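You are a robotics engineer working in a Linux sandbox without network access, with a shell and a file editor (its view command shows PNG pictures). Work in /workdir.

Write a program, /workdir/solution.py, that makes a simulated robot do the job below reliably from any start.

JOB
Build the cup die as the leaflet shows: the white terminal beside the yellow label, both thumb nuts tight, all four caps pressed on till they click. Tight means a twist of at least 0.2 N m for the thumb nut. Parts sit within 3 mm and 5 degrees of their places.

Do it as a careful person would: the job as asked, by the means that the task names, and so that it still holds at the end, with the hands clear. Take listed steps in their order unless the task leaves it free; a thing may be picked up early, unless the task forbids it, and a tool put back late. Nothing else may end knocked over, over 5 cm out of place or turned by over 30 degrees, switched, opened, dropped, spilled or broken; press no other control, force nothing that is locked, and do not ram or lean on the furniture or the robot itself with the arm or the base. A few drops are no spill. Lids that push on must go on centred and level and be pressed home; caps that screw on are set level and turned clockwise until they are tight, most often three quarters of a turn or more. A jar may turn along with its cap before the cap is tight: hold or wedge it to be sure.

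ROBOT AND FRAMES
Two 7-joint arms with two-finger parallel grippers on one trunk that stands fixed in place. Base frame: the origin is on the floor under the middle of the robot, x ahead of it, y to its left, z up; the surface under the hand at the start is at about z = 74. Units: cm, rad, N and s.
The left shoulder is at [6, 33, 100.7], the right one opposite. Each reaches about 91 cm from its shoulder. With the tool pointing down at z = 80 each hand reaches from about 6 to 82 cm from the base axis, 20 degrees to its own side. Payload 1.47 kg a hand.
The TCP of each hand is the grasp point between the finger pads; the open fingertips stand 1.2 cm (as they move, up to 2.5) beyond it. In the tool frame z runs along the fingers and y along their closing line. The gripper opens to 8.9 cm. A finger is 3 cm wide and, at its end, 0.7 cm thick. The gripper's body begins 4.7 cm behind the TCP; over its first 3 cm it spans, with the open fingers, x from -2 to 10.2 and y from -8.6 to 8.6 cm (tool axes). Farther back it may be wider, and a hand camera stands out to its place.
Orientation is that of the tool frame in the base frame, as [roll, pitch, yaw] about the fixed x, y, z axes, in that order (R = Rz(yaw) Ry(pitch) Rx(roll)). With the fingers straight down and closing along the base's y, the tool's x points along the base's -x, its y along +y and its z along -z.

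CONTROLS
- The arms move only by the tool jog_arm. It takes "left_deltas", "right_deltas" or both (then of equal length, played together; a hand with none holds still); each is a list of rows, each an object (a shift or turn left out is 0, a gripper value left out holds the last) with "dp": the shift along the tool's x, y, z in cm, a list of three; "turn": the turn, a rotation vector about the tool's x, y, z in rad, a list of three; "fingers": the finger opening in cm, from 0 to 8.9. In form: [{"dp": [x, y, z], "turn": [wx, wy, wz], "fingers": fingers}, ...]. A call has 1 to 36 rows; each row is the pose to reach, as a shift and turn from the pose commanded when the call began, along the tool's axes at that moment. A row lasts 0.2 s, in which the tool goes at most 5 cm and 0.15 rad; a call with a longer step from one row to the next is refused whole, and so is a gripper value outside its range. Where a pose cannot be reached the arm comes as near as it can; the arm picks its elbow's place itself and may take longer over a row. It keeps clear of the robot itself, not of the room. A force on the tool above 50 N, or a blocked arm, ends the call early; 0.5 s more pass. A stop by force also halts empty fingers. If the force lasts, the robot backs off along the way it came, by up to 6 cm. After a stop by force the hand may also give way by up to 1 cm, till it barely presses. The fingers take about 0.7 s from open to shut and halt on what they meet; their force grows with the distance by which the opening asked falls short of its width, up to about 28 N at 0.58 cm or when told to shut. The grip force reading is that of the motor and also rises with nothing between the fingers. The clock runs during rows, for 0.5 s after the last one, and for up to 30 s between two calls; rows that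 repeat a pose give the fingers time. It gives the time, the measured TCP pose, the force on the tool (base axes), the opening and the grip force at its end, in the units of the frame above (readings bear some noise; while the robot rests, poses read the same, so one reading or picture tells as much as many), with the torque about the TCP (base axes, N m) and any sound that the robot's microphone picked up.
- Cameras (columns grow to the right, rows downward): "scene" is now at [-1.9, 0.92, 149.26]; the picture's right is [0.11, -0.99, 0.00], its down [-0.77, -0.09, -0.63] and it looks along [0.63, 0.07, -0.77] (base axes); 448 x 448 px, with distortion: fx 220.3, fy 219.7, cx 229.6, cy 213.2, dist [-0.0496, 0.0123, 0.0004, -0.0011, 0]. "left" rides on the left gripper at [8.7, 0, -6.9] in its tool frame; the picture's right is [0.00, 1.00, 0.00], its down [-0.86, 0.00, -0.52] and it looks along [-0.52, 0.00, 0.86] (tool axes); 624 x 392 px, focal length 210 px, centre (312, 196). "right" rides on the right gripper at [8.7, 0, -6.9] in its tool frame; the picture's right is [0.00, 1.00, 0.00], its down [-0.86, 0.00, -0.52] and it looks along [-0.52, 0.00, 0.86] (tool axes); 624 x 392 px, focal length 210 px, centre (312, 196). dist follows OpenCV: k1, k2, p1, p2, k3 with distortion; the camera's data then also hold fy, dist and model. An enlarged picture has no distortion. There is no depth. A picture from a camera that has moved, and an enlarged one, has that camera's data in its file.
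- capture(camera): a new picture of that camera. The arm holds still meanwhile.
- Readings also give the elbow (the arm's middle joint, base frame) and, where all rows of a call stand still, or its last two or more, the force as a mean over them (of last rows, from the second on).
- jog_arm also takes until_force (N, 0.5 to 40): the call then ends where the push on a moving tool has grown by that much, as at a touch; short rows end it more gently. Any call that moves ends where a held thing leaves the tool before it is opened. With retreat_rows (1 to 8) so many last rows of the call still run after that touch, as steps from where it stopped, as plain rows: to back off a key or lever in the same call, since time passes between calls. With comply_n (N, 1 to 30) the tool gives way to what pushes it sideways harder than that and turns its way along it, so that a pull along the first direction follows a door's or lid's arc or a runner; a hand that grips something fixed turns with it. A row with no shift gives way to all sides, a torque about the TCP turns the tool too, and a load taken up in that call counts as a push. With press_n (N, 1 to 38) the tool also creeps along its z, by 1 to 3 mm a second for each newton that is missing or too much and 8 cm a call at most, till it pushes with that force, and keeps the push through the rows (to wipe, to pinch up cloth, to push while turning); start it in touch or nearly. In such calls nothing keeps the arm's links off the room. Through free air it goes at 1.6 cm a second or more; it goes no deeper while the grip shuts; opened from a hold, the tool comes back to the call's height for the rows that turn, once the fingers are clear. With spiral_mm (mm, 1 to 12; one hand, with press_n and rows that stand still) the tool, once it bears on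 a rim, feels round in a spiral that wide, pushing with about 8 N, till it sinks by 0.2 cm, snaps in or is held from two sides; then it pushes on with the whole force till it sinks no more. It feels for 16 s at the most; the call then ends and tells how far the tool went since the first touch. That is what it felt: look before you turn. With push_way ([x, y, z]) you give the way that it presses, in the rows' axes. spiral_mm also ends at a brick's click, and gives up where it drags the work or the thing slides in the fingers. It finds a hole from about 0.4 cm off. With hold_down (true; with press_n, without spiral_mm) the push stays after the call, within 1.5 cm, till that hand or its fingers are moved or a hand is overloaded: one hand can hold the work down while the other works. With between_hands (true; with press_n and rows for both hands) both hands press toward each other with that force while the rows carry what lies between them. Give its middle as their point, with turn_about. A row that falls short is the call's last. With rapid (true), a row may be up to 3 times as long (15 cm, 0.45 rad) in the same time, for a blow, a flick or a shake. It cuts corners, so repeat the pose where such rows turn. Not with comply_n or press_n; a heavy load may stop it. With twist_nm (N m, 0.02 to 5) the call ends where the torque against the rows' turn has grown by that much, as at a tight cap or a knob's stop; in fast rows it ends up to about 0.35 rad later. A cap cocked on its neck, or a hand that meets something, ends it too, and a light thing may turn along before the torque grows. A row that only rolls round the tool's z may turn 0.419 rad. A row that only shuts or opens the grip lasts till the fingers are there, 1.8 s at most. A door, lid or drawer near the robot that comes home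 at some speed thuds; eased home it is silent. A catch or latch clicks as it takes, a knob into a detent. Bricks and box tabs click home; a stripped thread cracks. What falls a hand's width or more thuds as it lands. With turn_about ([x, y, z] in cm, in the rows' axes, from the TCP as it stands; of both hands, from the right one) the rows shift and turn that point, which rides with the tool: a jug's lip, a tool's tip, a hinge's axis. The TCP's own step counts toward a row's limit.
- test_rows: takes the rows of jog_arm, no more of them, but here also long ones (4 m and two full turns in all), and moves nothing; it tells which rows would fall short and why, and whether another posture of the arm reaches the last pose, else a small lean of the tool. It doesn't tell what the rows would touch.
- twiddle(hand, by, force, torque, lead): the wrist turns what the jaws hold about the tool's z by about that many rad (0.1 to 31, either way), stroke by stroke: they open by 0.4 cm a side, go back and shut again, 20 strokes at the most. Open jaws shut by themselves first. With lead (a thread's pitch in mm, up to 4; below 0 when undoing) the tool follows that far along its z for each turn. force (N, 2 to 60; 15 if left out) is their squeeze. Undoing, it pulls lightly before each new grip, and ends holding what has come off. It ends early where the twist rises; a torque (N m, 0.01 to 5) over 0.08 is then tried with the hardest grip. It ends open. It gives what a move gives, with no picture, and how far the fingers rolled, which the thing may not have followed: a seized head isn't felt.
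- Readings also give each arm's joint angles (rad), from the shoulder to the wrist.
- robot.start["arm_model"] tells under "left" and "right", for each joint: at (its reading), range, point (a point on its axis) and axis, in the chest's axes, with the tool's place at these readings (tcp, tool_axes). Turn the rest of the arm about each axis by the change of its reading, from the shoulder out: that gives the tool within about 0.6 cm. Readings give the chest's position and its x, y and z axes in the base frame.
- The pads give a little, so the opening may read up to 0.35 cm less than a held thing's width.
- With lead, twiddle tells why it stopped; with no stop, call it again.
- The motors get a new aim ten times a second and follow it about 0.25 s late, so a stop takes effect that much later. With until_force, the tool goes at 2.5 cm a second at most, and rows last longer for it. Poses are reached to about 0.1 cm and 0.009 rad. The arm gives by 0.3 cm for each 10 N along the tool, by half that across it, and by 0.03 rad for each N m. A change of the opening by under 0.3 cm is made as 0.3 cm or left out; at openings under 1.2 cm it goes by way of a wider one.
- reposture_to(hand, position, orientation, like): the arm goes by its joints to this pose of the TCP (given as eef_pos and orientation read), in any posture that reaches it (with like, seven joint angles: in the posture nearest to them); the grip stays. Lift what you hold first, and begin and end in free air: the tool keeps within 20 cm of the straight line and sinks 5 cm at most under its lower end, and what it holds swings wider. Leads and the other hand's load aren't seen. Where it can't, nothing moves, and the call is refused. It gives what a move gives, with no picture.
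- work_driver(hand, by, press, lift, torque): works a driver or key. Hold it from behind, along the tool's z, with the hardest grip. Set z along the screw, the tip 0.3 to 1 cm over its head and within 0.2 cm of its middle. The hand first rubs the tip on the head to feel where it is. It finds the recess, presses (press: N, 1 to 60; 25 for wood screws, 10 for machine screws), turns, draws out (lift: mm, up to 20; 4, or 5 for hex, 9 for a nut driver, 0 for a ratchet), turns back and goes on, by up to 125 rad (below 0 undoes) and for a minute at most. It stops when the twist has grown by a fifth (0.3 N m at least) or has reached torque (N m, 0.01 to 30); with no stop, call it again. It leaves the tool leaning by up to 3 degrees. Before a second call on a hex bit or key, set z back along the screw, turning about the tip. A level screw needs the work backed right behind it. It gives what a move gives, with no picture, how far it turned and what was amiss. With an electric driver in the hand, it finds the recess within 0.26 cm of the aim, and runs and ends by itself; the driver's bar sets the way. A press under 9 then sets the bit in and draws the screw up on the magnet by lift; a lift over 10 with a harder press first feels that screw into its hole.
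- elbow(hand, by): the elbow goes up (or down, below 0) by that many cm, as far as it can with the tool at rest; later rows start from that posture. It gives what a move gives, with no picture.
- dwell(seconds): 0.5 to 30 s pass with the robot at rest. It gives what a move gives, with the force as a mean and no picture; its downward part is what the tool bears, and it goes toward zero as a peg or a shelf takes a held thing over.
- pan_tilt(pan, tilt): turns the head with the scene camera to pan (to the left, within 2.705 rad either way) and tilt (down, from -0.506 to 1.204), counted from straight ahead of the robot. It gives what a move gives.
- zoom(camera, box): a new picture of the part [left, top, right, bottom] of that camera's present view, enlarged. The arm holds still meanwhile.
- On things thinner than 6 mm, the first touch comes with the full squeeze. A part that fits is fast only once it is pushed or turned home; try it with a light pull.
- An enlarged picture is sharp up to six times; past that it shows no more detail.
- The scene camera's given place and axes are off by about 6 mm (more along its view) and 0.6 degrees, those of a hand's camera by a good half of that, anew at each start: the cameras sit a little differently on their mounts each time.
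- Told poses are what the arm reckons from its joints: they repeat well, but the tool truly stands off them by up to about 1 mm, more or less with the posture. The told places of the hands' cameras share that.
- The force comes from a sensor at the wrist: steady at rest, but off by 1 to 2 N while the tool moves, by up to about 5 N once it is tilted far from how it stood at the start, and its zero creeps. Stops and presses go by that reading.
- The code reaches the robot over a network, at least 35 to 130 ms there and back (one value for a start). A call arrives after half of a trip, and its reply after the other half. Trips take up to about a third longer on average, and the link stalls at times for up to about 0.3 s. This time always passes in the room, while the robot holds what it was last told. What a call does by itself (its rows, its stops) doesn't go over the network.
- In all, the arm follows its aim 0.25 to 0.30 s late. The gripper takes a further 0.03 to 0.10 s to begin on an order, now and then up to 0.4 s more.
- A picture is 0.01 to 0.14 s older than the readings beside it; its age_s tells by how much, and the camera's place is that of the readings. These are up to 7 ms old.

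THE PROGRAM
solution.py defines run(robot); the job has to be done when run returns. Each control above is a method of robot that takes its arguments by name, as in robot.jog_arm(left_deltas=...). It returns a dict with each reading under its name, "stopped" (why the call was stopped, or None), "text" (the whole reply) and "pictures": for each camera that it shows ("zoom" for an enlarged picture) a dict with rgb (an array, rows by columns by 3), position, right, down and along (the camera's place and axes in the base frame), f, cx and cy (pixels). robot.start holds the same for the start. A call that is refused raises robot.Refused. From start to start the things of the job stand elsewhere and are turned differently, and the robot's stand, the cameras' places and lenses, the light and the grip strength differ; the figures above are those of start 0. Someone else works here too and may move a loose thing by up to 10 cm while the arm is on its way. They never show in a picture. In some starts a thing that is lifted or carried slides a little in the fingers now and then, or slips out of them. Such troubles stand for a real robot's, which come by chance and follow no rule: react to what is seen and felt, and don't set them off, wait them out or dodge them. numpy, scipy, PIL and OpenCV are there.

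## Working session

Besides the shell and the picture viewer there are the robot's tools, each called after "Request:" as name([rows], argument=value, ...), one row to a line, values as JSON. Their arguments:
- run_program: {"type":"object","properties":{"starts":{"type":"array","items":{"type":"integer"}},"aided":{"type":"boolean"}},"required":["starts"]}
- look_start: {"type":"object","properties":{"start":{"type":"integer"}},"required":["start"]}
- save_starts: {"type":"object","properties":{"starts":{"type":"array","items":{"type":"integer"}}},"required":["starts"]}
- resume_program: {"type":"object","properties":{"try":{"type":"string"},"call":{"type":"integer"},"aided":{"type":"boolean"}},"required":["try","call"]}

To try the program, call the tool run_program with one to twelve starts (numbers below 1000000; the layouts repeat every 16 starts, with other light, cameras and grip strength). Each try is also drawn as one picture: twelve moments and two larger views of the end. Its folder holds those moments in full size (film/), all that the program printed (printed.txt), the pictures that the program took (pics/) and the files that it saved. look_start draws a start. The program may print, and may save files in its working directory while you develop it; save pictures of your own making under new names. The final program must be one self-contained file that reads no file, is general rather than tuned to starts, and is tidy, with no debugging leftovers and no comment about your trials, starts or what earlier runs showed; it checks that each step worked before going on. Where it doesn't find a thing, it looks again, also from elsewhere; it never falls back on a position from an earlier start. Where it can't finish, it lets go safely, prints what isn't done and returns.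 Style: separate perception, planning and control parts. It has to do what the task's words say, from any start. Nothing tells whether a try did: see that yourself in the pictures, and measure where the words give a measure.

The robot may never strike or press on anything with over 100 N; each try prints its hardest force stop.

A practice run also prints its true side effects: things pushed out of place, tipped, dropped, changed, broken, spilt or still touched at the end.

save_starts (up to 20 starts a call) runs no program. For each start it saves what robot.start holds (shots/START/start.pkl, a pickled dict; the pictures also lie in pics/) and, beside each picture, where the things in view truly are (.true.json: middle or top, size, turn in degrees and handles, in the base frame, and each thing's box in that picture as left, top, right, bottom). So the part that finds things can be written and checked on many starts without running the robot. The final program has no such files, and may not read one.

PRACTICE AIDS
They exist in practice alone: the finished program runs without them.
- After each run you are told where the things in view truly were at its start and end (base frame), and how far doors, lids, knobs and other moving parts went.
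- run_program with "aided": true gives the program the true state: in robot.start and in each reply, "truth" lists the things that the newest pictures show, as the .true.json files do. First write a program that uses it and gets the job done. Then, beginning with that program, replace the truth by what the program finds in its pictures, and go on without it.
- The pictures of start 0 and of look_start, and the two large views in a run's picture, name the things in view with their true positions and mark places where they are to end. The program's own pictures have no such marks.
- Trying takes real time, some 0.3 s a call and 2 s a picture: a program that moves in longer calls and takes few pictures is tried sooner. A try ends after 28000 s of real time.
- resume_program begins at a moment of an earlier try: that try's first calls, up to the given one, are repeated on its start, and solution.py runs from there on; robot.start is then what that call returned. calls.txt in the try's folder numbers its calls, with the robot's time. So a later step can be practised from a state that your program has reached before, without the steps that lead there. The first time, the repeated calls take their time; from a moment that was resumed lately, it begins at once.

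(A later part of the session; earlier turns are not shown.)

```bash
cd /workdir; ls; ls runs | tail -30; wc -l src/*.py hooks.py
```

```text
Kleft.pkl
b1.py
coll.py
dev.py
dev0.py
dims.py
dims2.py
dims3.py
hooks.py
kin0.py
kin1.py
lay.py
lg.sh
mk.py
mont.py
off.py
ortho.py
pics
runs
shots
solution.py
src
src_old1
start0
t0.py
t1.py
t2.py
v
002_start1
003_start0
004_start0
005_start0
006_start5
007_start0
008_start16
008_start19
009_start32
009_start35
009_start38
009_start42
009_start45
009_start47
010_start0
011_start0
012_start0
013_start0
014_start0
015_start0
016_start0
017_start0
018_start0
019_start0
020_start1
020_start13
020_start3
020_start6
   114 src/a_geom.py
   173 src/b_shape.py
   159 src/c_parts.py
   294 src/d_view.py
   213 src/e_world.py
    56 src/f_kin.py
   256 src/g_plan.py
   163 src/h_hand.py
   415 src/i_job.py
   139 hooks.py
  1982 total
```

```bash
cd /workdir; cat src/a_geom.py src/b_shape.py src/c_parts.py
```

```text
"""Builds the cup die from its twenty loose parts, in the order of the leaflet.

Perception matches edge models of the parts to the hand cameras' pictures, planning picks
grasps and paths over a height map of what was seen, and control moves the hands by feel.
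Lengths are in cm, angles in rad and forces in N. A pose is a 4 x 4 matrix.
"""

from dataclasses import dataclass, field, replace
from functools import cached_property, lru_cache

import cv2
import numpy as np
from scipy.optimize import linprog
from scipy.spatial.transform import Rotation

# ======================================================================================
# Geometry
# ======================================================================================

X, Y, Z = np.eye(3)
DEG = np.pi / 180


def pose(position=(0, 0, 0), turn=(0, 0, 0)):
    """Pose(s) from position(s) and rotation vector(s)."""
    position, turn = np.broadcast_arrays(np.asarray(position, float), np.asarray(turn, float))
    out = np.zeros(position.shape[:-1] + (4, 4))
    matrices = Rotation.from_rotvec(turn.reshape(-1, 3).copy()).as_matrix()
    out[..., :3, :3] = matrices.reshape(position.shape + (3,))
    out[..., :3, 3] = position
    out[..., 3, 3] = 1
    return out


def pose_from_axes(position, axes):
    return pose(position, Rotation.from_matrix(np.transpose(axes)).as_rotvec())


def spin(axis, angle):
    return pose(turn=np.multiply.outer(angle, axis))


def inverse(frame):
    return np.linalg.inv(frame)


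def rotate(frame, vectors):
    return np.asarray(vectors) @ np.swapaxes(frame[..., :3, :3], -1, -2)


def apply(frame, points):
    """Points (M x 3) of one or many frames, in the frames' parent."""
    return rotate(frame, points) + frame[..., None, :3, 3]


def place(frame, point):
    """One point of one or many frames, in the frames' parent."""
    return apply(frame, [point])[..., 0, :]


def origin(frame):
    return frame[..., :3, 3]


def raised(frame, height):
    return pose(np.multiply.outer(height, Z)) @ frame


def turn_of(frame):
    matrices = frame[..., :3, :3]
    return Rotation.from_matrix(matrices.reshape(-1, 3, 3)).as_rotvec().reshape(matrices.shape[:-1])


def norm(vectors):
    return np.linalg.norm(vectors, axis=-1)


def unit(vectors):
    return vectors / np.maximum(norm(vectors), 1e-9)[..., None]


def wrap(angle):
    return (angle + np.pi) % (2 * np.pi) - np.pi


def grid(*axes):
    return np.stack(np.meshgrid(*axes, indexing="ij"), -1).reshape(-1, len(axes))


def around(count):
    return np.arange(count) * 2 * np.pi / count


def angle_between(one, other):
    return np.arctan2(norm(np.cross(one, other)), np.sum(one * other, -1))


def swing(start, end):
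    """Rotation vector of the shortest turn that takes one direction to another."""
    return unit(np.cross(start, end)) * angle_between(start, end)[..., None]


def tool_pose(position, heading, tilt=0.0):
    """A hand pointing down, its camera looking toward `heading`; tilt > 0 raises the camera."""
    return pose(position) @ spin(Z, heading) @ spin(Y, np.pi + np.asarray(tilt))


def lean_and_heading(tool):
    """Splits a tool's orientation into a lean (rotation vector) from straight down and a heading."""
    lean = swing(-Z, tool[..., :3, 2])
    upright = pose(turn=-lean) @ tool
    return lean, np.arctan2(-upright[..., 0, 1], upright[..., 1, 1])


class Shape:
    """A rigid thing: edges that show in pictures, and solids that hide edges or stand in the way."""

    def __init__(self, pitch=0.2):
        self.pitch = pitch
        self.points = np.zeros((0, 3))
        self.tangents = np.zeros((0, 3))
        self.depths = np.zeros(0)       # how far an edge lies down a bore
        self.boxes = []                 # (low corner, high corner)
        self.drums = []                 # (x, low z, its radius, high z, its radius)
        self.bores = []                 # (x, radius)

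    def _add(self, points, tangents, depth=0.0):
        self.points = np.r_[self.points, points]
        self.tangents = np.r_[self.tangents, np.broadcast_to(tangents, points.shape)]
        self.depths = np.r_[self.depths, np.full(len(points), depth)]
        return self

    def _shares(self, length, least):
        count = max(least, int(length / self.pitch))
        return (np.arange(count) + 0.5) / count

    def line(self, start, end):
        way = np.subtract(end, start)
        return self._add(start + np.outer(self._shares(norm(way), 1), way), unit(way))

    def circle(self, radius, z, x=0.0, depth=0.0):
        angles = 2 * np.pi * self._shares(2 * np.pi * radius, 16)
        cos, sin, zero = np.cos(angles), np.sin(angles), 0 * angles
        return self._add(np.c_[x + radius * cos, radius * sin, z + zero], np.c_[-sin, cos, zero], depth)

    def rectangle(self, low, high, z):
        corners = [(low[0], low[1], z), (high[0], low[1], z), (high[0], high[1], z), (low[0], high[1], z)]
        for i in range(4):
            self.line(corners[i - 1], corners[i])
        return self

    def box(self, one, other):
        low, high = np.minimum(one, other), np.maximum(one, other)
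        self.boxes.append((low, high))
        for x, y in grid((low[0], high[0]), (low[1], high[1])):
            self.line((x, y, low[2]), (x, y, high[2]))
        return self.rectangle(low, high, low[2]).rectangle(low, high, high[2])

    def lathe(self, *profile, at=(0.0,)):
        """Turned bodies at these x, from (radius, z) pairs listed from the bottom up."""
        for x in at:
            for radius, z in profile:
                self.circle(radius, z, x)
            self.drums += [(x, z0, r0, z1, r1) for (r0, z0), (r1, z1) in zip(profile, profile[1:]) if z1 > z0]
        return self

    def bore(self, radius, top, chamfer=0.0, at=(0.0,), bottom=None):
        """Upright holes at these x that open at the height `top` (and `bottom`)."""
        for x in at:
            self.bores.append((x, radius + chamfer))
            self.circle(radius + chamfer, top, x)
            if chamfer:
                self.circle(radius, top - chamfer, x, chamfer)
            if bottom is not None:
                self.circle(radius, bottom, x)
        return self

    def join(self, other, x, z):
        """Adds another shape at this x and height."""
        shift = np.array([x, 0, z])
        self.points = np.r_[self.points, other.points + shift]
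        self.tangents = np.r_[self.tangents, other.tangents]
        self.depths = np.r_[self.depths, other.depths]
        self.boxes += [(low + shift, high + shift) for low, high in other.boxes]
        self.drums += [(at + x, z0 + z, r0, z1 + z, r1) for at, z0, r0, z1, r1 in other.drums]
        return self

    @cached_property
    def low(self):
        return self.points.min(0)

    @cached_property
    def high(self):
        return self.points.max(0)

    @cached_property
    def centre(self):
        return (self.low + self.high) / 2

    @cached_property
    def radius(self):
        return norm(self.points - self.centre).max()

    def radii(self, heights):
        """The radius of a turned body at these heights."""
        return np.max([np.interp(heights, (z0, z1), (r0, r1), 0, 0) for _, z0, r0, z1, r1 in self.drums], 0)

    @cached_property
    def lying(self):
        """The angle from upright at which a turned body lies on its side."""
        angles = np.arange(78, 103) * DEG
        return angles[rotate(spin(Y, angles), self.points - self.centre)[..., 2].min(1).argmax()]

    @lru_cache(maxsize=256)
    def skin(self, pitch):
        """Points on all faces, at most `pitch` apart."""
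        def span(start, end):
            return np.linspace(start, end, int(abs(end - start) / pitch) + 2)

        faces = []
        for low, high in self.boxes:
            faces += [grid(*[(low[i], high[i]) if i == axis else span(low[i], high[i]) for i in range(3)])
                      for axis in range(3)]
        for x, z0, r0, z1, r1 in self.drums:
            rims = [(np.interp(z, (z0, z1), (r0, r1)), z) for z in span(z0, z1)]
            rims += [(r, z0) for r in span(0, r0)] + [(r, z1) for r in span(0, r1)]
            for r, z in rims:
                angles = around(int(2 * np.pi * r / pitch) + 1)
                faces.append(np.c_[x + r * np.cos(angles), r * np.sin(angles), z + 0 * angles])
        return np.concatenate(faces)

    @cached_property
    def paint(self):
        """A few dozen points that show the body's colour from any side."""
        points = self.skin(self.radius / 15)
        for x, radius in self.bores:
            points = points[norm(points[:, :2] - (x, 0)) > radius + 0.1]
        points = points[np.random.default_rng(0).permutation(len(points))[:40]]
        return self.centre + 0.9 * (points - self.centre)

    def outline(self, eyes, stride=1):
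        """Edge points, their tangents and whether they show, for N eye places in the shape's frame."""
        points = [np.broadcast_to(self.points[::stride], (len(eyes),) + self.points[::stride].shape)]
        tangents = [np.broadcast_to(self.tangents[::stride], points[0].shape)]
        valid = [np.ones(points[0].shape[:2], bool)]
        for x, z0, r0, z1, r1 in self.drums:
            shares = self._shares((z1 - z0) / stride, int(z1 - z0 > 0.3))[None, :, None]
            offset = eyes[:, :2] - (x, 0)
            cosine = (r0 + (r1 - r0) * (eyes[:, 2] - z0) / (z1 - z0)) / np.maximum(norm(offset), 1e-6)
            for side in (-1, 1):
                angle = np.arctan2(offset[:, 1], offset[:, 0]) + side * np.arccos(np.clip(cosine, -1, 1))
                outward = np.c_[np.cos(angle), np.sin(angle), 0 * angle][:, None]
                way = (r1 - r0) * outward + (z1 - z0) * Z
                points.append((x, 0, z0) + r0 * outward + shares * way)
                tangents.append(np.broadcast_to(unit(way), points[-1].shape))
                valid.append(np.broadcast_to(np.abs(cosine[:, None]) < 1, points[-1].shape[:2]))
        points, tangents, valid = (np.concatenate(item, 1) for item in (points, tangents, valid))
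        mouths = points.copy()
        mouths[:, :len(self.depths[::stride]), 2] += self.depths[::stride]
        return points, tangents, valid & ~self.hides(mouths, eyes[:, None])

    def hides(self, points, eye, margin=-0.008):
        """Whether a solid, grown by `margin`, lies between each point and the eye."""
        ray = eye - points
        (px, py, pz), (rx, ry, rz) = np.moveaxis(points, -1, 0), np.moveaxis(np.where(ray == 0, 1e-9, ray), -1, 0)

        def through(start, way, low, high, enter=0.0, leave=1.0):
            one, other = (low - margin - start) / way, (high + margin - start) / way
            return np.maximum(enter, np.minimum(one, other)), np.minimum(leave, np.maximum(one, other))

        hidden = np.zeros(px.shape, bool)
        for low, high in self.boxes:
            span = through(px, rx, low[0], high[0], *through(py, ry, low[1], high[1]))
            hidden |= np.less(*through(pz, rz, low[2], high[2], *span))
        for x, z0, r0, z1, r1 in self.drums:
            enter, leave = through(pz, rz, z0, z1)
            slope = (r1 - r0) / (z1 - z0)
            radius, growth = r0 + margin + slope * (pz - z0), slope * rz
            a = rx ** 2 + ry ** 2 - growth ** 2
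            b = (px - x) * rx + py * ry - radius * growth
            c = (px - x) ** 2 + py ** 2 - radius ** 2
            closest = np.clip(-b / np.maximum(a, 1e-6), enter, leave)
            inside = [(a * t + 2 * b) * t + c < 0 for t in (enter, leave, closest)]
            hidden |= (enter < leave) & (inside[0] | inside[1] | inside[2])
        return hidden


# ======================================================================================
# The things of the job. Each stands on its own z = 0 (the die base: its top face), and its
# x runs along the die, so that the yellow label and the white terminal lie toward -y.
# ======================================================================================

STUDS, NESTS, BUSHES = (-7.9, 7.9), (-2.9, 2.9), (-12.4, 12.4)
THREAD, PITCH = 0.75, 0.125     # how far a nut is screwed on, and how far in one turn
HOME = 0.28                     # how far above its place a part may seem to be


@dataclass(eq=False)
class Kind:
    name: str
    shape: Shape
    colour: str
    width: float = 0.0              # between the fingers
    levels: tuple = ()              # heights on the part at which the fingertips may end
    round: bool = False
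    reversible: bool = False        # a plate may lie end for end, a round part upside down
    upright: float = 0.8            # cosine of the most that the hand may lean when it puts the part in
    mark: tuple = None              # (colour, points) of a patch that tells its ends apart


@dataclass(eq=False)
class Thing:
    kind: Kind
    pose: np.ndarray
    loose: bool = False
    stray: bool = False             # found away from its place, so that it may be the wrong way up

    @property
    def centre(self):
        return place(self.pose, self.kind.shape.centre)

    def flipped(self):
        return replace(self, pose=self.pose @ pose(2 * self.kind.shape.centre[2] * Z, np.pi * Y))


def plate(length, width, thickness):
    return Shape(0.3).box((-length / 2, -width / 2, 0), (length / 2, width / 2, thickness))


def turned(*profile):
    return Shape(0.15).lathe(*profile)


def patch(low, high, z):
    return grid(np.linspace(low[0], high[0], 6), np.linspace(low[1], high[1], 2), [z])


TRAY = Kind("tray", plate(80, 32, 1.2), "wood")
LEAFLET = Kind("leaflet", plate(42, 29.7, 0.1), "white")
HOLDER = Kind("pillar holder", turned((1.7, 0), (1.7, 3)).bore(0.97, 3), "wood", round=True)
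BASE = Kind("die base",
            Shape(0.25).box((-14.93, -4.39, -1.6), (14.93, 4.39, 0)).rectangle((-8.5, -4.27), (0.5, -2.96), 0)
            .lathe((0.4, 0), (0.4, 5.65), (0.3, 5.75), at=STUDS)
            .lathe((1.6, 0), (1.6, 3), at=BUSHES).bore(0.83, 3, 0.15, at=BUSHES),
            "steel", mark=("yellow", patch((-8, -4), (0, -3.2), 0)))
INSULATOR = Kind("insulating plate", plate(18.8, 5.18, 0.8).bore(0.46, 0.8, at=STUDS),
                 "brown", 5.18, (0.2, 0.4), reversible=True)
HEATER = Kind("heater plate",
              plate(18.8, 5.18, 1.2).bore(0.46, 1.2, at=STUDS).bore(0.95, 1.2, at=NESTS)
              .box((4.2, -3.8, 0.2), (6.6, -2.6, 1.06)),
              "black", 5.18, (0.25, 0.6), mark=("white", patch((4.5, -3.5), (6.3, -2.9), 1.06)))
CAVITY = Kind("cavity block", plate(18.8, 5.18, 2.2).bore(0.46, 2.2, at=STUDS).bore(2.12, 2.2, at=NESTS),
              "steel", 5.18, (0.5, 1.0), reversible=True)
PUNCH_PLATE = Kind("punch plate", plate(29, 4.2, 1.2).bore(0.84, 1.2, at=BUSHES).bore(0.48, 1.2, at=NESTS),
                   "teal", 4.2, (0.25, 0.65), reversible=True)
PLUG = Kind("ejector plug", turned((0.8, 0), (0.9, 0.1), (0.9, 1.85), (0.75, 2)),
            "brass", 1.8, (1.35, 0.8), round=True)
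NUT = Kind("thumb nut", turned((1, 0), (1, 0.5), (1.31, 0.5), (1.29, 1.6)).bore(0.42, 1.6, 0.07, bottom=0),
           "brass", 2.65, (0.55,), round=True, upright=0.999, mark=("dark", patch((-0.1, -0.1), (0.1, 0.1), 1.55)))
PUNCH = Kind("cup punch",
             turned((1.27, 0), (2, 1.35), (1.65, 1.35), (1.65, 4.65), (1.5, 4.8), (0.4, 4.8), (0.4, 6.8), (0.22, 7.1)),
             "steel", 3.3, (2.6, 3.2), round=True)
RING = Kind("draw ring", turned((2.5, 0), (2.5, 0.95), (2.45, 1)).bore(1.72, 1, 0.06, bottom=0),
            "brass", 5.0, (0.25, 0.55), round=True, reversible=True)
PILLAR = Kind("guide pillar", turned((0.7, 0), (0.8, 0.1), (0.8, 10.7), (0.5, 11)),
              "steel", 1.6, (7.5, 6.0), round=True)
SPRING = Kind("rubber spring", turned((1.6, 0), (1.6, 4.6)).bore(0.87, 4.6, bottom=0),
              "red", 3.2, (2.0, 3.0, 1.0), round=True, reversible=True)
PILLAR_CAP = Kind("pillar cap", turned((1.25, 0), (1.25, 1.2), (1.25, 1.42), (1.05, 1.62)).circle(0.84, 0),
                  "yellow", 2.5, (0.4, 0.9), round=True, mark=("yellow", patch((-0.1, -0.1), (0.1, 0.1), 1.62)))
PUNCH_CAP = Kind("punch cap", turned((0.9, 0), (0.9, 1), (0.9, 1.42), (0.7, 1.62)).circle(0.44, 0),
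                 "black", 1.8, (0.4, 0.9), round=True)


@dataclass(eq=False)
class Step:
    """One part of the leaflet: its place on the base, and what guides it in from which height."""
    kind: Kind
    x: float
    z: float
    guide: Kind
    entry: float
    fit: str = "sliding"    # or "tight", "screwed" or "snapped"
    part: Thing = None      # once it is on the die
    clicked: bool = False
    done: bool = False

    @property
    def name(self):
        return self.kind.name if not self.x else f"{'left' if self.x < 0 else 'right'} {self.kind.name}"

    @property
    def depth(self):
        return self.entry - self.z

    @property
    def rest(self):
        """How far from home the part comes to rest before it is screwed or pressed."""
        return {"screwed": THREAD, "snapped": 0.15}.get(self.fit, 0.0)

    @property
    def slack(self):
        """How far from home it may be when the fingers let go of it."""
        return self.depth - 0.35 if self.fit == "tight" else self.rest + HOME


def leaflet():
    table = [(INSULATOR, [0], 0.0, BASE, 5.75),
             (HEATER, [0], 0.8, BASE, 5.75),
             (PLUG, NESTS, 0.8, HEATER, 2.0, "tight"),
             (CAVITY, [0], 2.0, BASE, 5.75),
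             (NUT, STUDS, 4.2, BASE, 5.75, "screwed"),
             (PUNCH, NESTS, 2.82, CAVITY, 4.2),
             (RING, NESTS, 4.2, PUNCH, 7.62),
             (PILLAR, BUSHES, 0.0, BASE, 3.0),
             (SPRING, BUSHES, 3.0, PILLAR, 11.0),
             (PUNCH_PLATE, [0], 7.6, BASE, 11.0),
             (PILLAR_CAP, BUSHES, 9.8, PILLAR, 11.0, "snapped"),
             (PUNCH_CAP, NESTS, 8.9, PUNCH, 9.92, "snapped")]
    return [Step(kind, x, *rest) for kind, places, *rest in table for x in places]


CAMERA_MOUNT = pose_from_axes((8.7, 0, -6.95), [(0, 1, 0), (-0.856, 0, -0.517), (-0.517, 0, 0.856)])


def fingertip(width):
    """How far the fingertips stand beyond the TCP at this opening."""
    return np.sqrt(5.5 ** 2 - (width / 2 - 0.9) ** 2) - 3


@lru_cache(maxsize=128)
def gripper(width, whole=False):
    """What the hand's camera sees of the gripper, or the whole hand up to the wrist; in the tool's frame."""
    shape, half, tip = Shape(9), width / 2, fingertip(width)
    for side in (-1, 1):
        shape.box((-1.5, side * half, tip - 1.1), (1.5, side * (half + 0.7), tip))
        shape.box((-1.5, side * half, tip - 4.1), (1.5, side * (half + 1.35), tip - 1.1))
        shape.box((-1.5, side * half, -7), (1.5, side * (half + 1.8), tip - 3.9))
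        shape.box((-1.5, side * half, -8), (1.5, side * (5.5 + 0.75 * half), -4.2))
    shape.box((-2.2, -5.2, -8), (2.9, 5.2, -4.7))
    if whole:
        shape.box((-6, -5.2, -12), (3.8, 5.2, -8)).box((3.8, -2.2, -12), (10.7, 2.2, -6.2))
        shape.lathe((5.5, -30), (5, -12))
    return Kind("gripper", shape, "black")
```

```bash
cd /workdir; cat src/d_view.py
```

```text
# ======================================================================================
# Perception
# ======================================================================================

DIRECTIONS = 8

# Lowest and highest redness, yellowness and brightness; see View.shades.
COLOURS = {name: np.array(limits) for name, limits in {
    "wood": [(0.12, 0.25, -9), (0.45, 0.85, 9)],
    "brown": [(0.28, 0.0, -9), (0.8, 0.3, 9)],
    "red": [(0.75, -0.3, -9), (9, 0.6, 9)],
    "teal": [(-9, -0.4, -9), (-0.18, 0.1, 9)],
    "brass": [(0.05, 0.85, -9), (0.55, 9, 9)],
    "yellow": [(0.05, 0.7, -9), (0.45, 9, 9)],
    "steel": [(-0.15, -0.1, -9), (0.2, 0.35, 9)],
    "black": [(-0.2, -0.25, -9), (0.2, 0.25, -0.3)],
    "white": [(-0.12, -0.1, 0.15), (0.15, 0.3, 9)],
    "dark": [(-9, -9, -9), (9, 9, -0.25)],
}.items()}


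@dataclass(eq=False)
class Lens:
    """How a hand's camera truly sits on its mount, and its colour cast."""
    error: np.ndarray = field(default_factory=pose)
    grey: np.ndarray = field(default_factory=lambda: np.ones(3))


class View:
    """One picture with its camera, the fingers that stand in it, and its edges and colours."""

    def __init__(self, picture, lens, width):
        self.lens = lens
        self.told = pose_from_axes(picture["position"], [picture[axis] for axis in ("right", "down", "along")])
        self.tool = self.told @ inverse(CAMERA_MOUNT)
        self.fingers = Thing(gripper(round(width, 1)), self.tool)
        self.focal = picture["f"]
        self.middle = np.array([picture["cx"], picture["cy"]]) - 0.5
        self.rgb = cv2.GaussianBlur(np.asarray(picture["rgb"], np.float32), (0, 0), 0.9)
        self.size = np.array(self.rgb.shape[1::-1])
        self.tones = 16 * np.sqrt(self.rgb + 10)

    @property
    def frame(self):
        return self.told @ self.lens.error

    def project(self, points):
        """Pixels of points, and how many pixels a centimetre spans there."""
        local = (points - origin(self.frame)) @ self.frame[:3, :3]
        scale = self.focal / np.maximum(local[..., 2], 0.1)
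        return local[..., :2] * scale[..., None] + self.middle, scale

    def holds(self, pixels, border=3):
        return ((pixels > border) & (pixels < self.size - 1 - border)).all(-1)

    def clear(self, points, screens):
        """Whether neither the fingers nor any of the screening things hides each point."""
        eye, free = origin(self.frame), np.ones(len(points), bool)
        for thing in (self.fingers, *screens):
            near = norm(np.cross(unit(points - eye), thing.centre - eye)) < thing.kind.shape.radius
            if near.any():
                local = inverse(thing.pose)
                margin = 0.1 if thing is self.fingers else -0.04
                free[near] &= ~thing.kind.shape.hides(apply(local, points[near]), place(local, eye), margin)
        return free

    def lookup(self, pixels):
        column, row = np.moveaxis(np.clip(pixels + 0.5, 0, self.size - 1).astype(int), -1, 0)
        return row, column

    @cached_property
    def slopes(self):
        """The steepest of the three colours' slopes along the columns and rows, and the level of the grain."""
        both = np.stack([cv2.Sobel(self.tones, cv2.CV_32F, *order, scale=1 / 8) for order in ((1, 0), (0, 1))], -1)
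        steepest = np.take_along_axis(both, norm(both).argmax(-1)[..., None, None], 2)[:, :, 0]
        return steepest, max(0.35, float(np.median(norm(steepest))))

    @cached_property
    def edge_gaps(self):
        """For each edge direction, the distance in pixels to the nearest edge that runs that way."""
        slopes, grain = self.slopes
        across, down = (np.ascontiguousarray(100 * slopes[..., i]).astype(np.int16) for i in range(2))
        edges = cv2.Canny(across, down, 250 * grain, 450 * grain, L2gradient=True) > 0
        direction = np.arctan2(slopes[..., 0], -slopes[..., 1])
        others = [~edges | (np.abs(wrap(2 * direction - double)) > 46 * DEG) for double in around(DIRECTIONS)]
        return np.array([cv2.distanceTransform(mask.astype(np.uint8), cv2.DIST_L2, 3) for mask in others], np.float16)

    def edge_gap(self, points, tangents):
        """Distance in cm from points to the picture's edges that run along their tangents."""
        pixels, scale = self.project(points)
        way = self.project(points + 0.01 * tangents)[0] - pixels
        direction = np.round(np.arctan2(way[..., 1], way[..., 0]) * DIRECTIONS / np.pi).astype(int) % DIRECTIONS
        return np.maximum(self.edge_gaps[(direction, *self.lookup(pixels))] - 0.5, 0) / scale

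    def edge_offsets(self, pixels, normals, window):
        """How far along each normal the likeliest edge lies, in pixels, and whether there is one."""
        steps = np.arange(-int(window) - 2, int(window) + 3)
        line = pixels[:, None] + steps[:, None] * normals[:, None]
        along = normals[:, None, ::-1] * (1, -1)
        profile = np.mean([cv2.remap(self.tones, (line + side * along).astype(np.float32), None, cv2.INTER_LINEAR,
                                     borderMode=cv2.BORDER_REPLICATE) for side in (-1.5, 0, 1.5)], 0)
        slope = norm(profile[:, 2:] - profile[:, :-2]) / (2 * self.slopes[1])
        before, peak, after, steps = slope[:, :-2], slope[:, 1:-1], slope[:, 2:], steps[2:-2]
        merit = np.where((peak >= before) & (peak > after) & (peak > 3), np.minimum(peak, 15), 0)
        merit = merit * np.exp(-0.5 * (steps / (0.6 * window)) ** 2)
        best = np.arange(len(merit)), merit.argmax(1)
        between = 0.5 * (before - after)[best] / np.minimum((before - 2 * peak + after)[best], -1e-6)
        return steps[best[1]] + between, merit[best] > 0

    @cached_property
    def shades(self):
        """Per pixel: redness, yellowness and brightness, on log scales."""
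        red, green, blue = np.moveaxis(np.log((self.rgb + 3) / self.lens.grey), -1, 0)
        brightness = np.maximum(red, green)
        return np.stack([red - green, green - blue, brightness - np.median(brightness)], -1)

    def tint(self, points, colour):
        """From 0 to 1, how well the picture's colour at each point agrees with a named colour."""
        low, high = COLOURS[colour]
        pixels = self.lookup(self.project(points)[0])
        shades = self.shades[pixels]
        beyond = np.maximum(np.maximum(low - shades, shades - high), 0) / (0.08, 0.12, 0.2)
        glare = colour in ("brass", "steel") and self.rgb[pixels].max(-1, initial=0) > 235
        return np.maximum(np.exp(-np.sum(beyond ** 2, -1)), glare)


def edge_equations(view, shape, frame, screens, window):
    """Matches a posed shape's outline to the picture. Gives the points, the ways in which a shift of
    theirs would show, the shifts that the picture asks for (cm), and the weights of these."""
    points, tangents, shown = (item[0] for item in shape.outline(place(inverse(frame), origin(view.frame))[None]))
    points, tangents = apply(frame, points[shown]), rotate(frame, tangents[shown])
    shown = view.holds(view.project(points)[0]) & view.clear(points, screens)
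    points, tangents = points[shown], tangents[shown]
    if not len(points):
        return points, points, np.zeros(0), np.zeros(0)
    pixels, scale = view.project(points)
    ways = unit(np.cross(tangents, points - origin(view.frame)))
    along = unit(view.project(points + 0.01 * tangents)[0] - pixels)
    normals = along[:, ::-1] * (1, -1)
    gains = np.sum((view.project(points + 0.01 * ways)[0] - pixels) * normals, 1) / 0.01
    window = np.clip(window * np.median(scale), 1.6, 40)
    offsets, found = view.edge_offsets(pixels, normals, window)
    noise = np.hypot(0.3 * window / scale, 0.01)
    weights = found / (1 + (offsets / (0.4 * window)) ** 2) ** 2 / noise ** 2 * min(1, 60 / len(points))
    return points, ways, offsets / gains, weights


def moved(frame, pivot, change):
    """A frame after a shift and a turn about `pivot`, given as six numbers in the base's axes."""
    return pose(pivot + change[..., :3], change[..., 3:]) @ pose(-pivot) @ frame


def fit(thing, views, spread, screens=(), axes=np.eye(3), start=None):
    """The pose at which a thing's outline lies on the pictures' edges. `spread` tells how far it may be
    from where it is thought to be: three shifts and three turns, along `axes`."""
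    basis = np.kron(np.eye(2), axes)
    prior = basis @ np.diag(1 / np.square(spread)) @ basis.T
    frame = thing.pose if start is None else start
    for width in (0.15, 0.15, 0.1, 0.07, 0.05, 0.03, 0.03):
        centre = place(frame, thing.kind.shape.centre)
        normal, right = prior.copy(), -prior @ np.r_[centre - thing.centre, turn_of(frame @ inverse(thing.pose))]
        for view in views:
            points, ways, shifts, weights = edge_equations(view, thing.kind.shape, frame, screens, width)
            rows = np.c_[ways, np.cross(points - centre, ways)]
            normal += rows.T @ (weights[:, None] * rows)
            right += rows.T @ (weights * shifts)
        frame = moved(frame, centre, np.linalg.solve(normal, right))
    if thing.kind.round:
        frame = pose(origin(frame), swing(thing.pose[:3, 2], frame[:3, 2])) @ pose(turn=turn_of(thing.pose))
    return frame


def edge_share(shape, frames, views, tolerance, screens=(), stride=1):
    """For each pose, the share of the shape's visible outline that lies on edges of the pictures."""
    hits, seen, whole = np.zeros(len(frames)), np.zeros(len(frames)), np.ones(len(frames))
    for view in views:
        pixels, scale = view.project(place(frames, shape.centre))
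        near = view.holds(pixels, -shape.radius * scale[:, None]) & (scale < view.focal)
        if not near.any():
            continue
        points, tangents, shown = shape.outline(place(inverse(frames[near]), origin(view.frame)), stride)
        points, tangents = apply(frames[near], points), rotate(frames[near], tangents)
        whole[near] = shown.sum(1)
        shown &= view.holds(view.project(points)[0])
        shown[shown] = view.clear(points[shown], screens)
        hits[near] += np.sum(shown * np.exp(-(view.edge_gap(points, tangents) / tolerance) ** 2), 1)
        seen[near] += shown.sum(1)
    return hits / np.maximum(seen, 0.3 * whole)


def average_over(views, points, measure):
    """Mean of a measure over each row of points and all the views that hold them."""
    total, count = np.zeros(len(points)), np.zeros(len(points))
    for view in views:
        inside = view.holds(view.project(points)[0])
        rows = inside.any(1)
        total[rows] += np.sum(measure(view, rows) * inside[rows], 1)
        count += inside.sum(1)
    return total / np.maximum(count, 0.3 * points.shape[1])


def colour_share(colour, patch_points, frames, views):
    points = apply(frames, patch_points)
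    return average_over(views, points, lambda view, rows: view.tint(points[rows], colour))


def locate(thing, views, spread, screens=(), axes=np.eye(3)):
    """Looks for a thing within about `spread` of its pose. Gives the pose and how much of the outline agrees."""
    shape, spread, basis = thing.kind.shape, np.asarray(spread), np.kron(np.eye(2), axes)
    random, levers = np.random.default_rng(0), np.repeat([1, shape.radius], 3)
    middle, scatter, stride = np.zeros(6), spread, max(1, len(shape.points) // 100)
    for _ in range(5):
        changes = np.r_[[middle], middle + scatter * random.normal(size=(160, 6))]
        tolerance = np.clip(0.5 * np.max(scatter * levers), 0.05, 0.6)
        merit = edge_share(shape, moved(thing.pose, thing.centre, changes @ basis.T), views, tolerance, screens, stride)
        best = changes[np.argsort(0.004 * norm(changes / spread) ** 2 - merit)[:12]]
        middle, scatter = best[:4].mean(0), 0.7 * best.std(0) + 0.15 * scatter
    frame = fit(thing, views, spread, screens, axes, moved(thing.pose, thing.centre, basis @ middle))
    return frame, edge_share(shape, frame[None], views, 0.07, screens)[0]


def calibrate(lens, base, views, spread):
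    """Finds how a camera sits on its mount, and the die base's pose, from views of the base all round.
    Gives the share of the base's outline that then agrees with the views."""
    matches = []
    for view in views:
        frame, share = locate(base, [view], spread * np.array([1, 1, 1, 0.01, 0.01, 0.03]))
        points, ways, shifts, weights = edge_equations(view, base.kind.shape, frame, (), 0.05)
        rays = unit(points + shifts[:, None] * ways - origin(view.frame))
        planes = unit(ways - rays * np.sum(ways * rays, 1)[:, None]) @ view.frame[:3, :3]
        matches.append((view, apply(inverse(frame), points), planes, weights * share ** 4))
    prior = np.array([3, 3, 3, 0.002, 0.002, 0.1, 0.4, 0.4, 0.7, 0.005, 0.005, 0.005]) ** -2
    for outlier in np.geomspace(2, 0.1, 8):
        normal = np.diag(prior)
        right = -prior * np.r_[0, 0, 0, swing(Z, base.pose[:3, 2]), origin(lens.error), turn_of(lens.error)]
        for view, model, planes, weights in matches:
            points, ways = apply(base.pose, model), rotate(view.frame, planes)
            seen = apply(inverse(view.frame), points)
            shifts = -np.sum(seen * planes, 1)
            weights = 0.1 * weights / (1 + (shifts / outlier) ** 2)
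            rows = np.c_[ways, np.cross(points - base.centre, ways), -planes, -np.cross(seen, planes)]
            normal += rows.T @ (weights[:, None] * rows)
            right += rows.T @ (weights * shifts)
        change = np.linalg.solve(normal, right)
        base.pose = moved(base.pose, base.centre, change[:6])
        lens.error = lens.error @ pose(change[6:9], change[9:])
    return edge_share(base.kind.shape, base.pose[None], views, 0.1)[0]


def looks_right(kind, frames, views):
    """From 0 to 1, how well the colours at each pose agree with this kind of thing."""
    merit = colour_share(kind.colour, kind.shape.paint, frames, views)
    return merit * (0.3 + 0.7 * colour_share(*kind.mark, frames, views)) if kind.mark else merit


def attitudes(kind, tumbled):
    """Poses in which a kind of thing can rest on z = 0, its middle over the origin."""
    if not kind.round:
        turns = spin(Z, around(72)[:36 if kind.reversible else 72])
    elif not tumbled:
        turns = pose()[None]
    else:
        lying = spin(Z, around(24)[:12 if kind.reversible else 24]) @ spin(Y, kind.shape.lying)
        turns = np.r_[[pose()], lying] if kind.reversible else np.r_[[pose(), spin(Y, np.pi)], lying]
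    turns = turns @ pose(-kind.shape.centre)
    return raised(turns, -apply(turns, kind.shape.points)[..., 2].min(1))


def suggest(kind, view, spots, turns):
    """Poses over the given spots at which one picture shows roughly this thing's colour and top edges."""
    spots = spots[view.holds(view.project(spots + kind.shape.centre[2] * Z)[0])]
    frames, merits = [np.zeros((0, 4, 4))], [np.zeros(0)]
    for turn in turns:
        hopeful = spots[view.tint(spots[:, None] + apply(turn, kind.shape.paint[:8]), kind.colour).mean(1) > 0.45]
        points, tangents, shown = (item[0] for item in kind.shape.outline(place(inverse(turn), 35 * Z)[None]))
        some = np.random.default_rng(0).permutation(np.flatnonzero(shown))[:20]
        gaps = view.edge_gap(hopeful[:, None] + apply(turn, points[some]), rotate(turn, tangents[some]))
        merit = np.exp(-(gaps / (0.25 if kind.round else 0.6)) ** 2).mean(1)
        best = np.argsort(-merit)[:60]
        frames.append(pose(hopeful[best]) @ turn)
        merits.append(merit[best])
    return np.concatenate(frames)[np.argsort(-np.concatenate(merits))[:60]]


# How far a held thing may be off along the tool's axes: just after it was taken, and after a slide.
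UNMOVED = np.array([0.1, 0.05, 0.002, 0.002, 0.002, 0.003])
SLID = np.array([0.5, 0.05, 0.4, 0.005, 0.1, 0.005])


def play(kind):
    """How far a roughly known, resting thing may be off: three shifts and three turns."""
    return np.array([0.3, 0.3, 0.08, 0.01, 0.01, 0.12] if kind.round else [0.5, 0.5, 0.12, 0.02, 0.02, 0.03])
```

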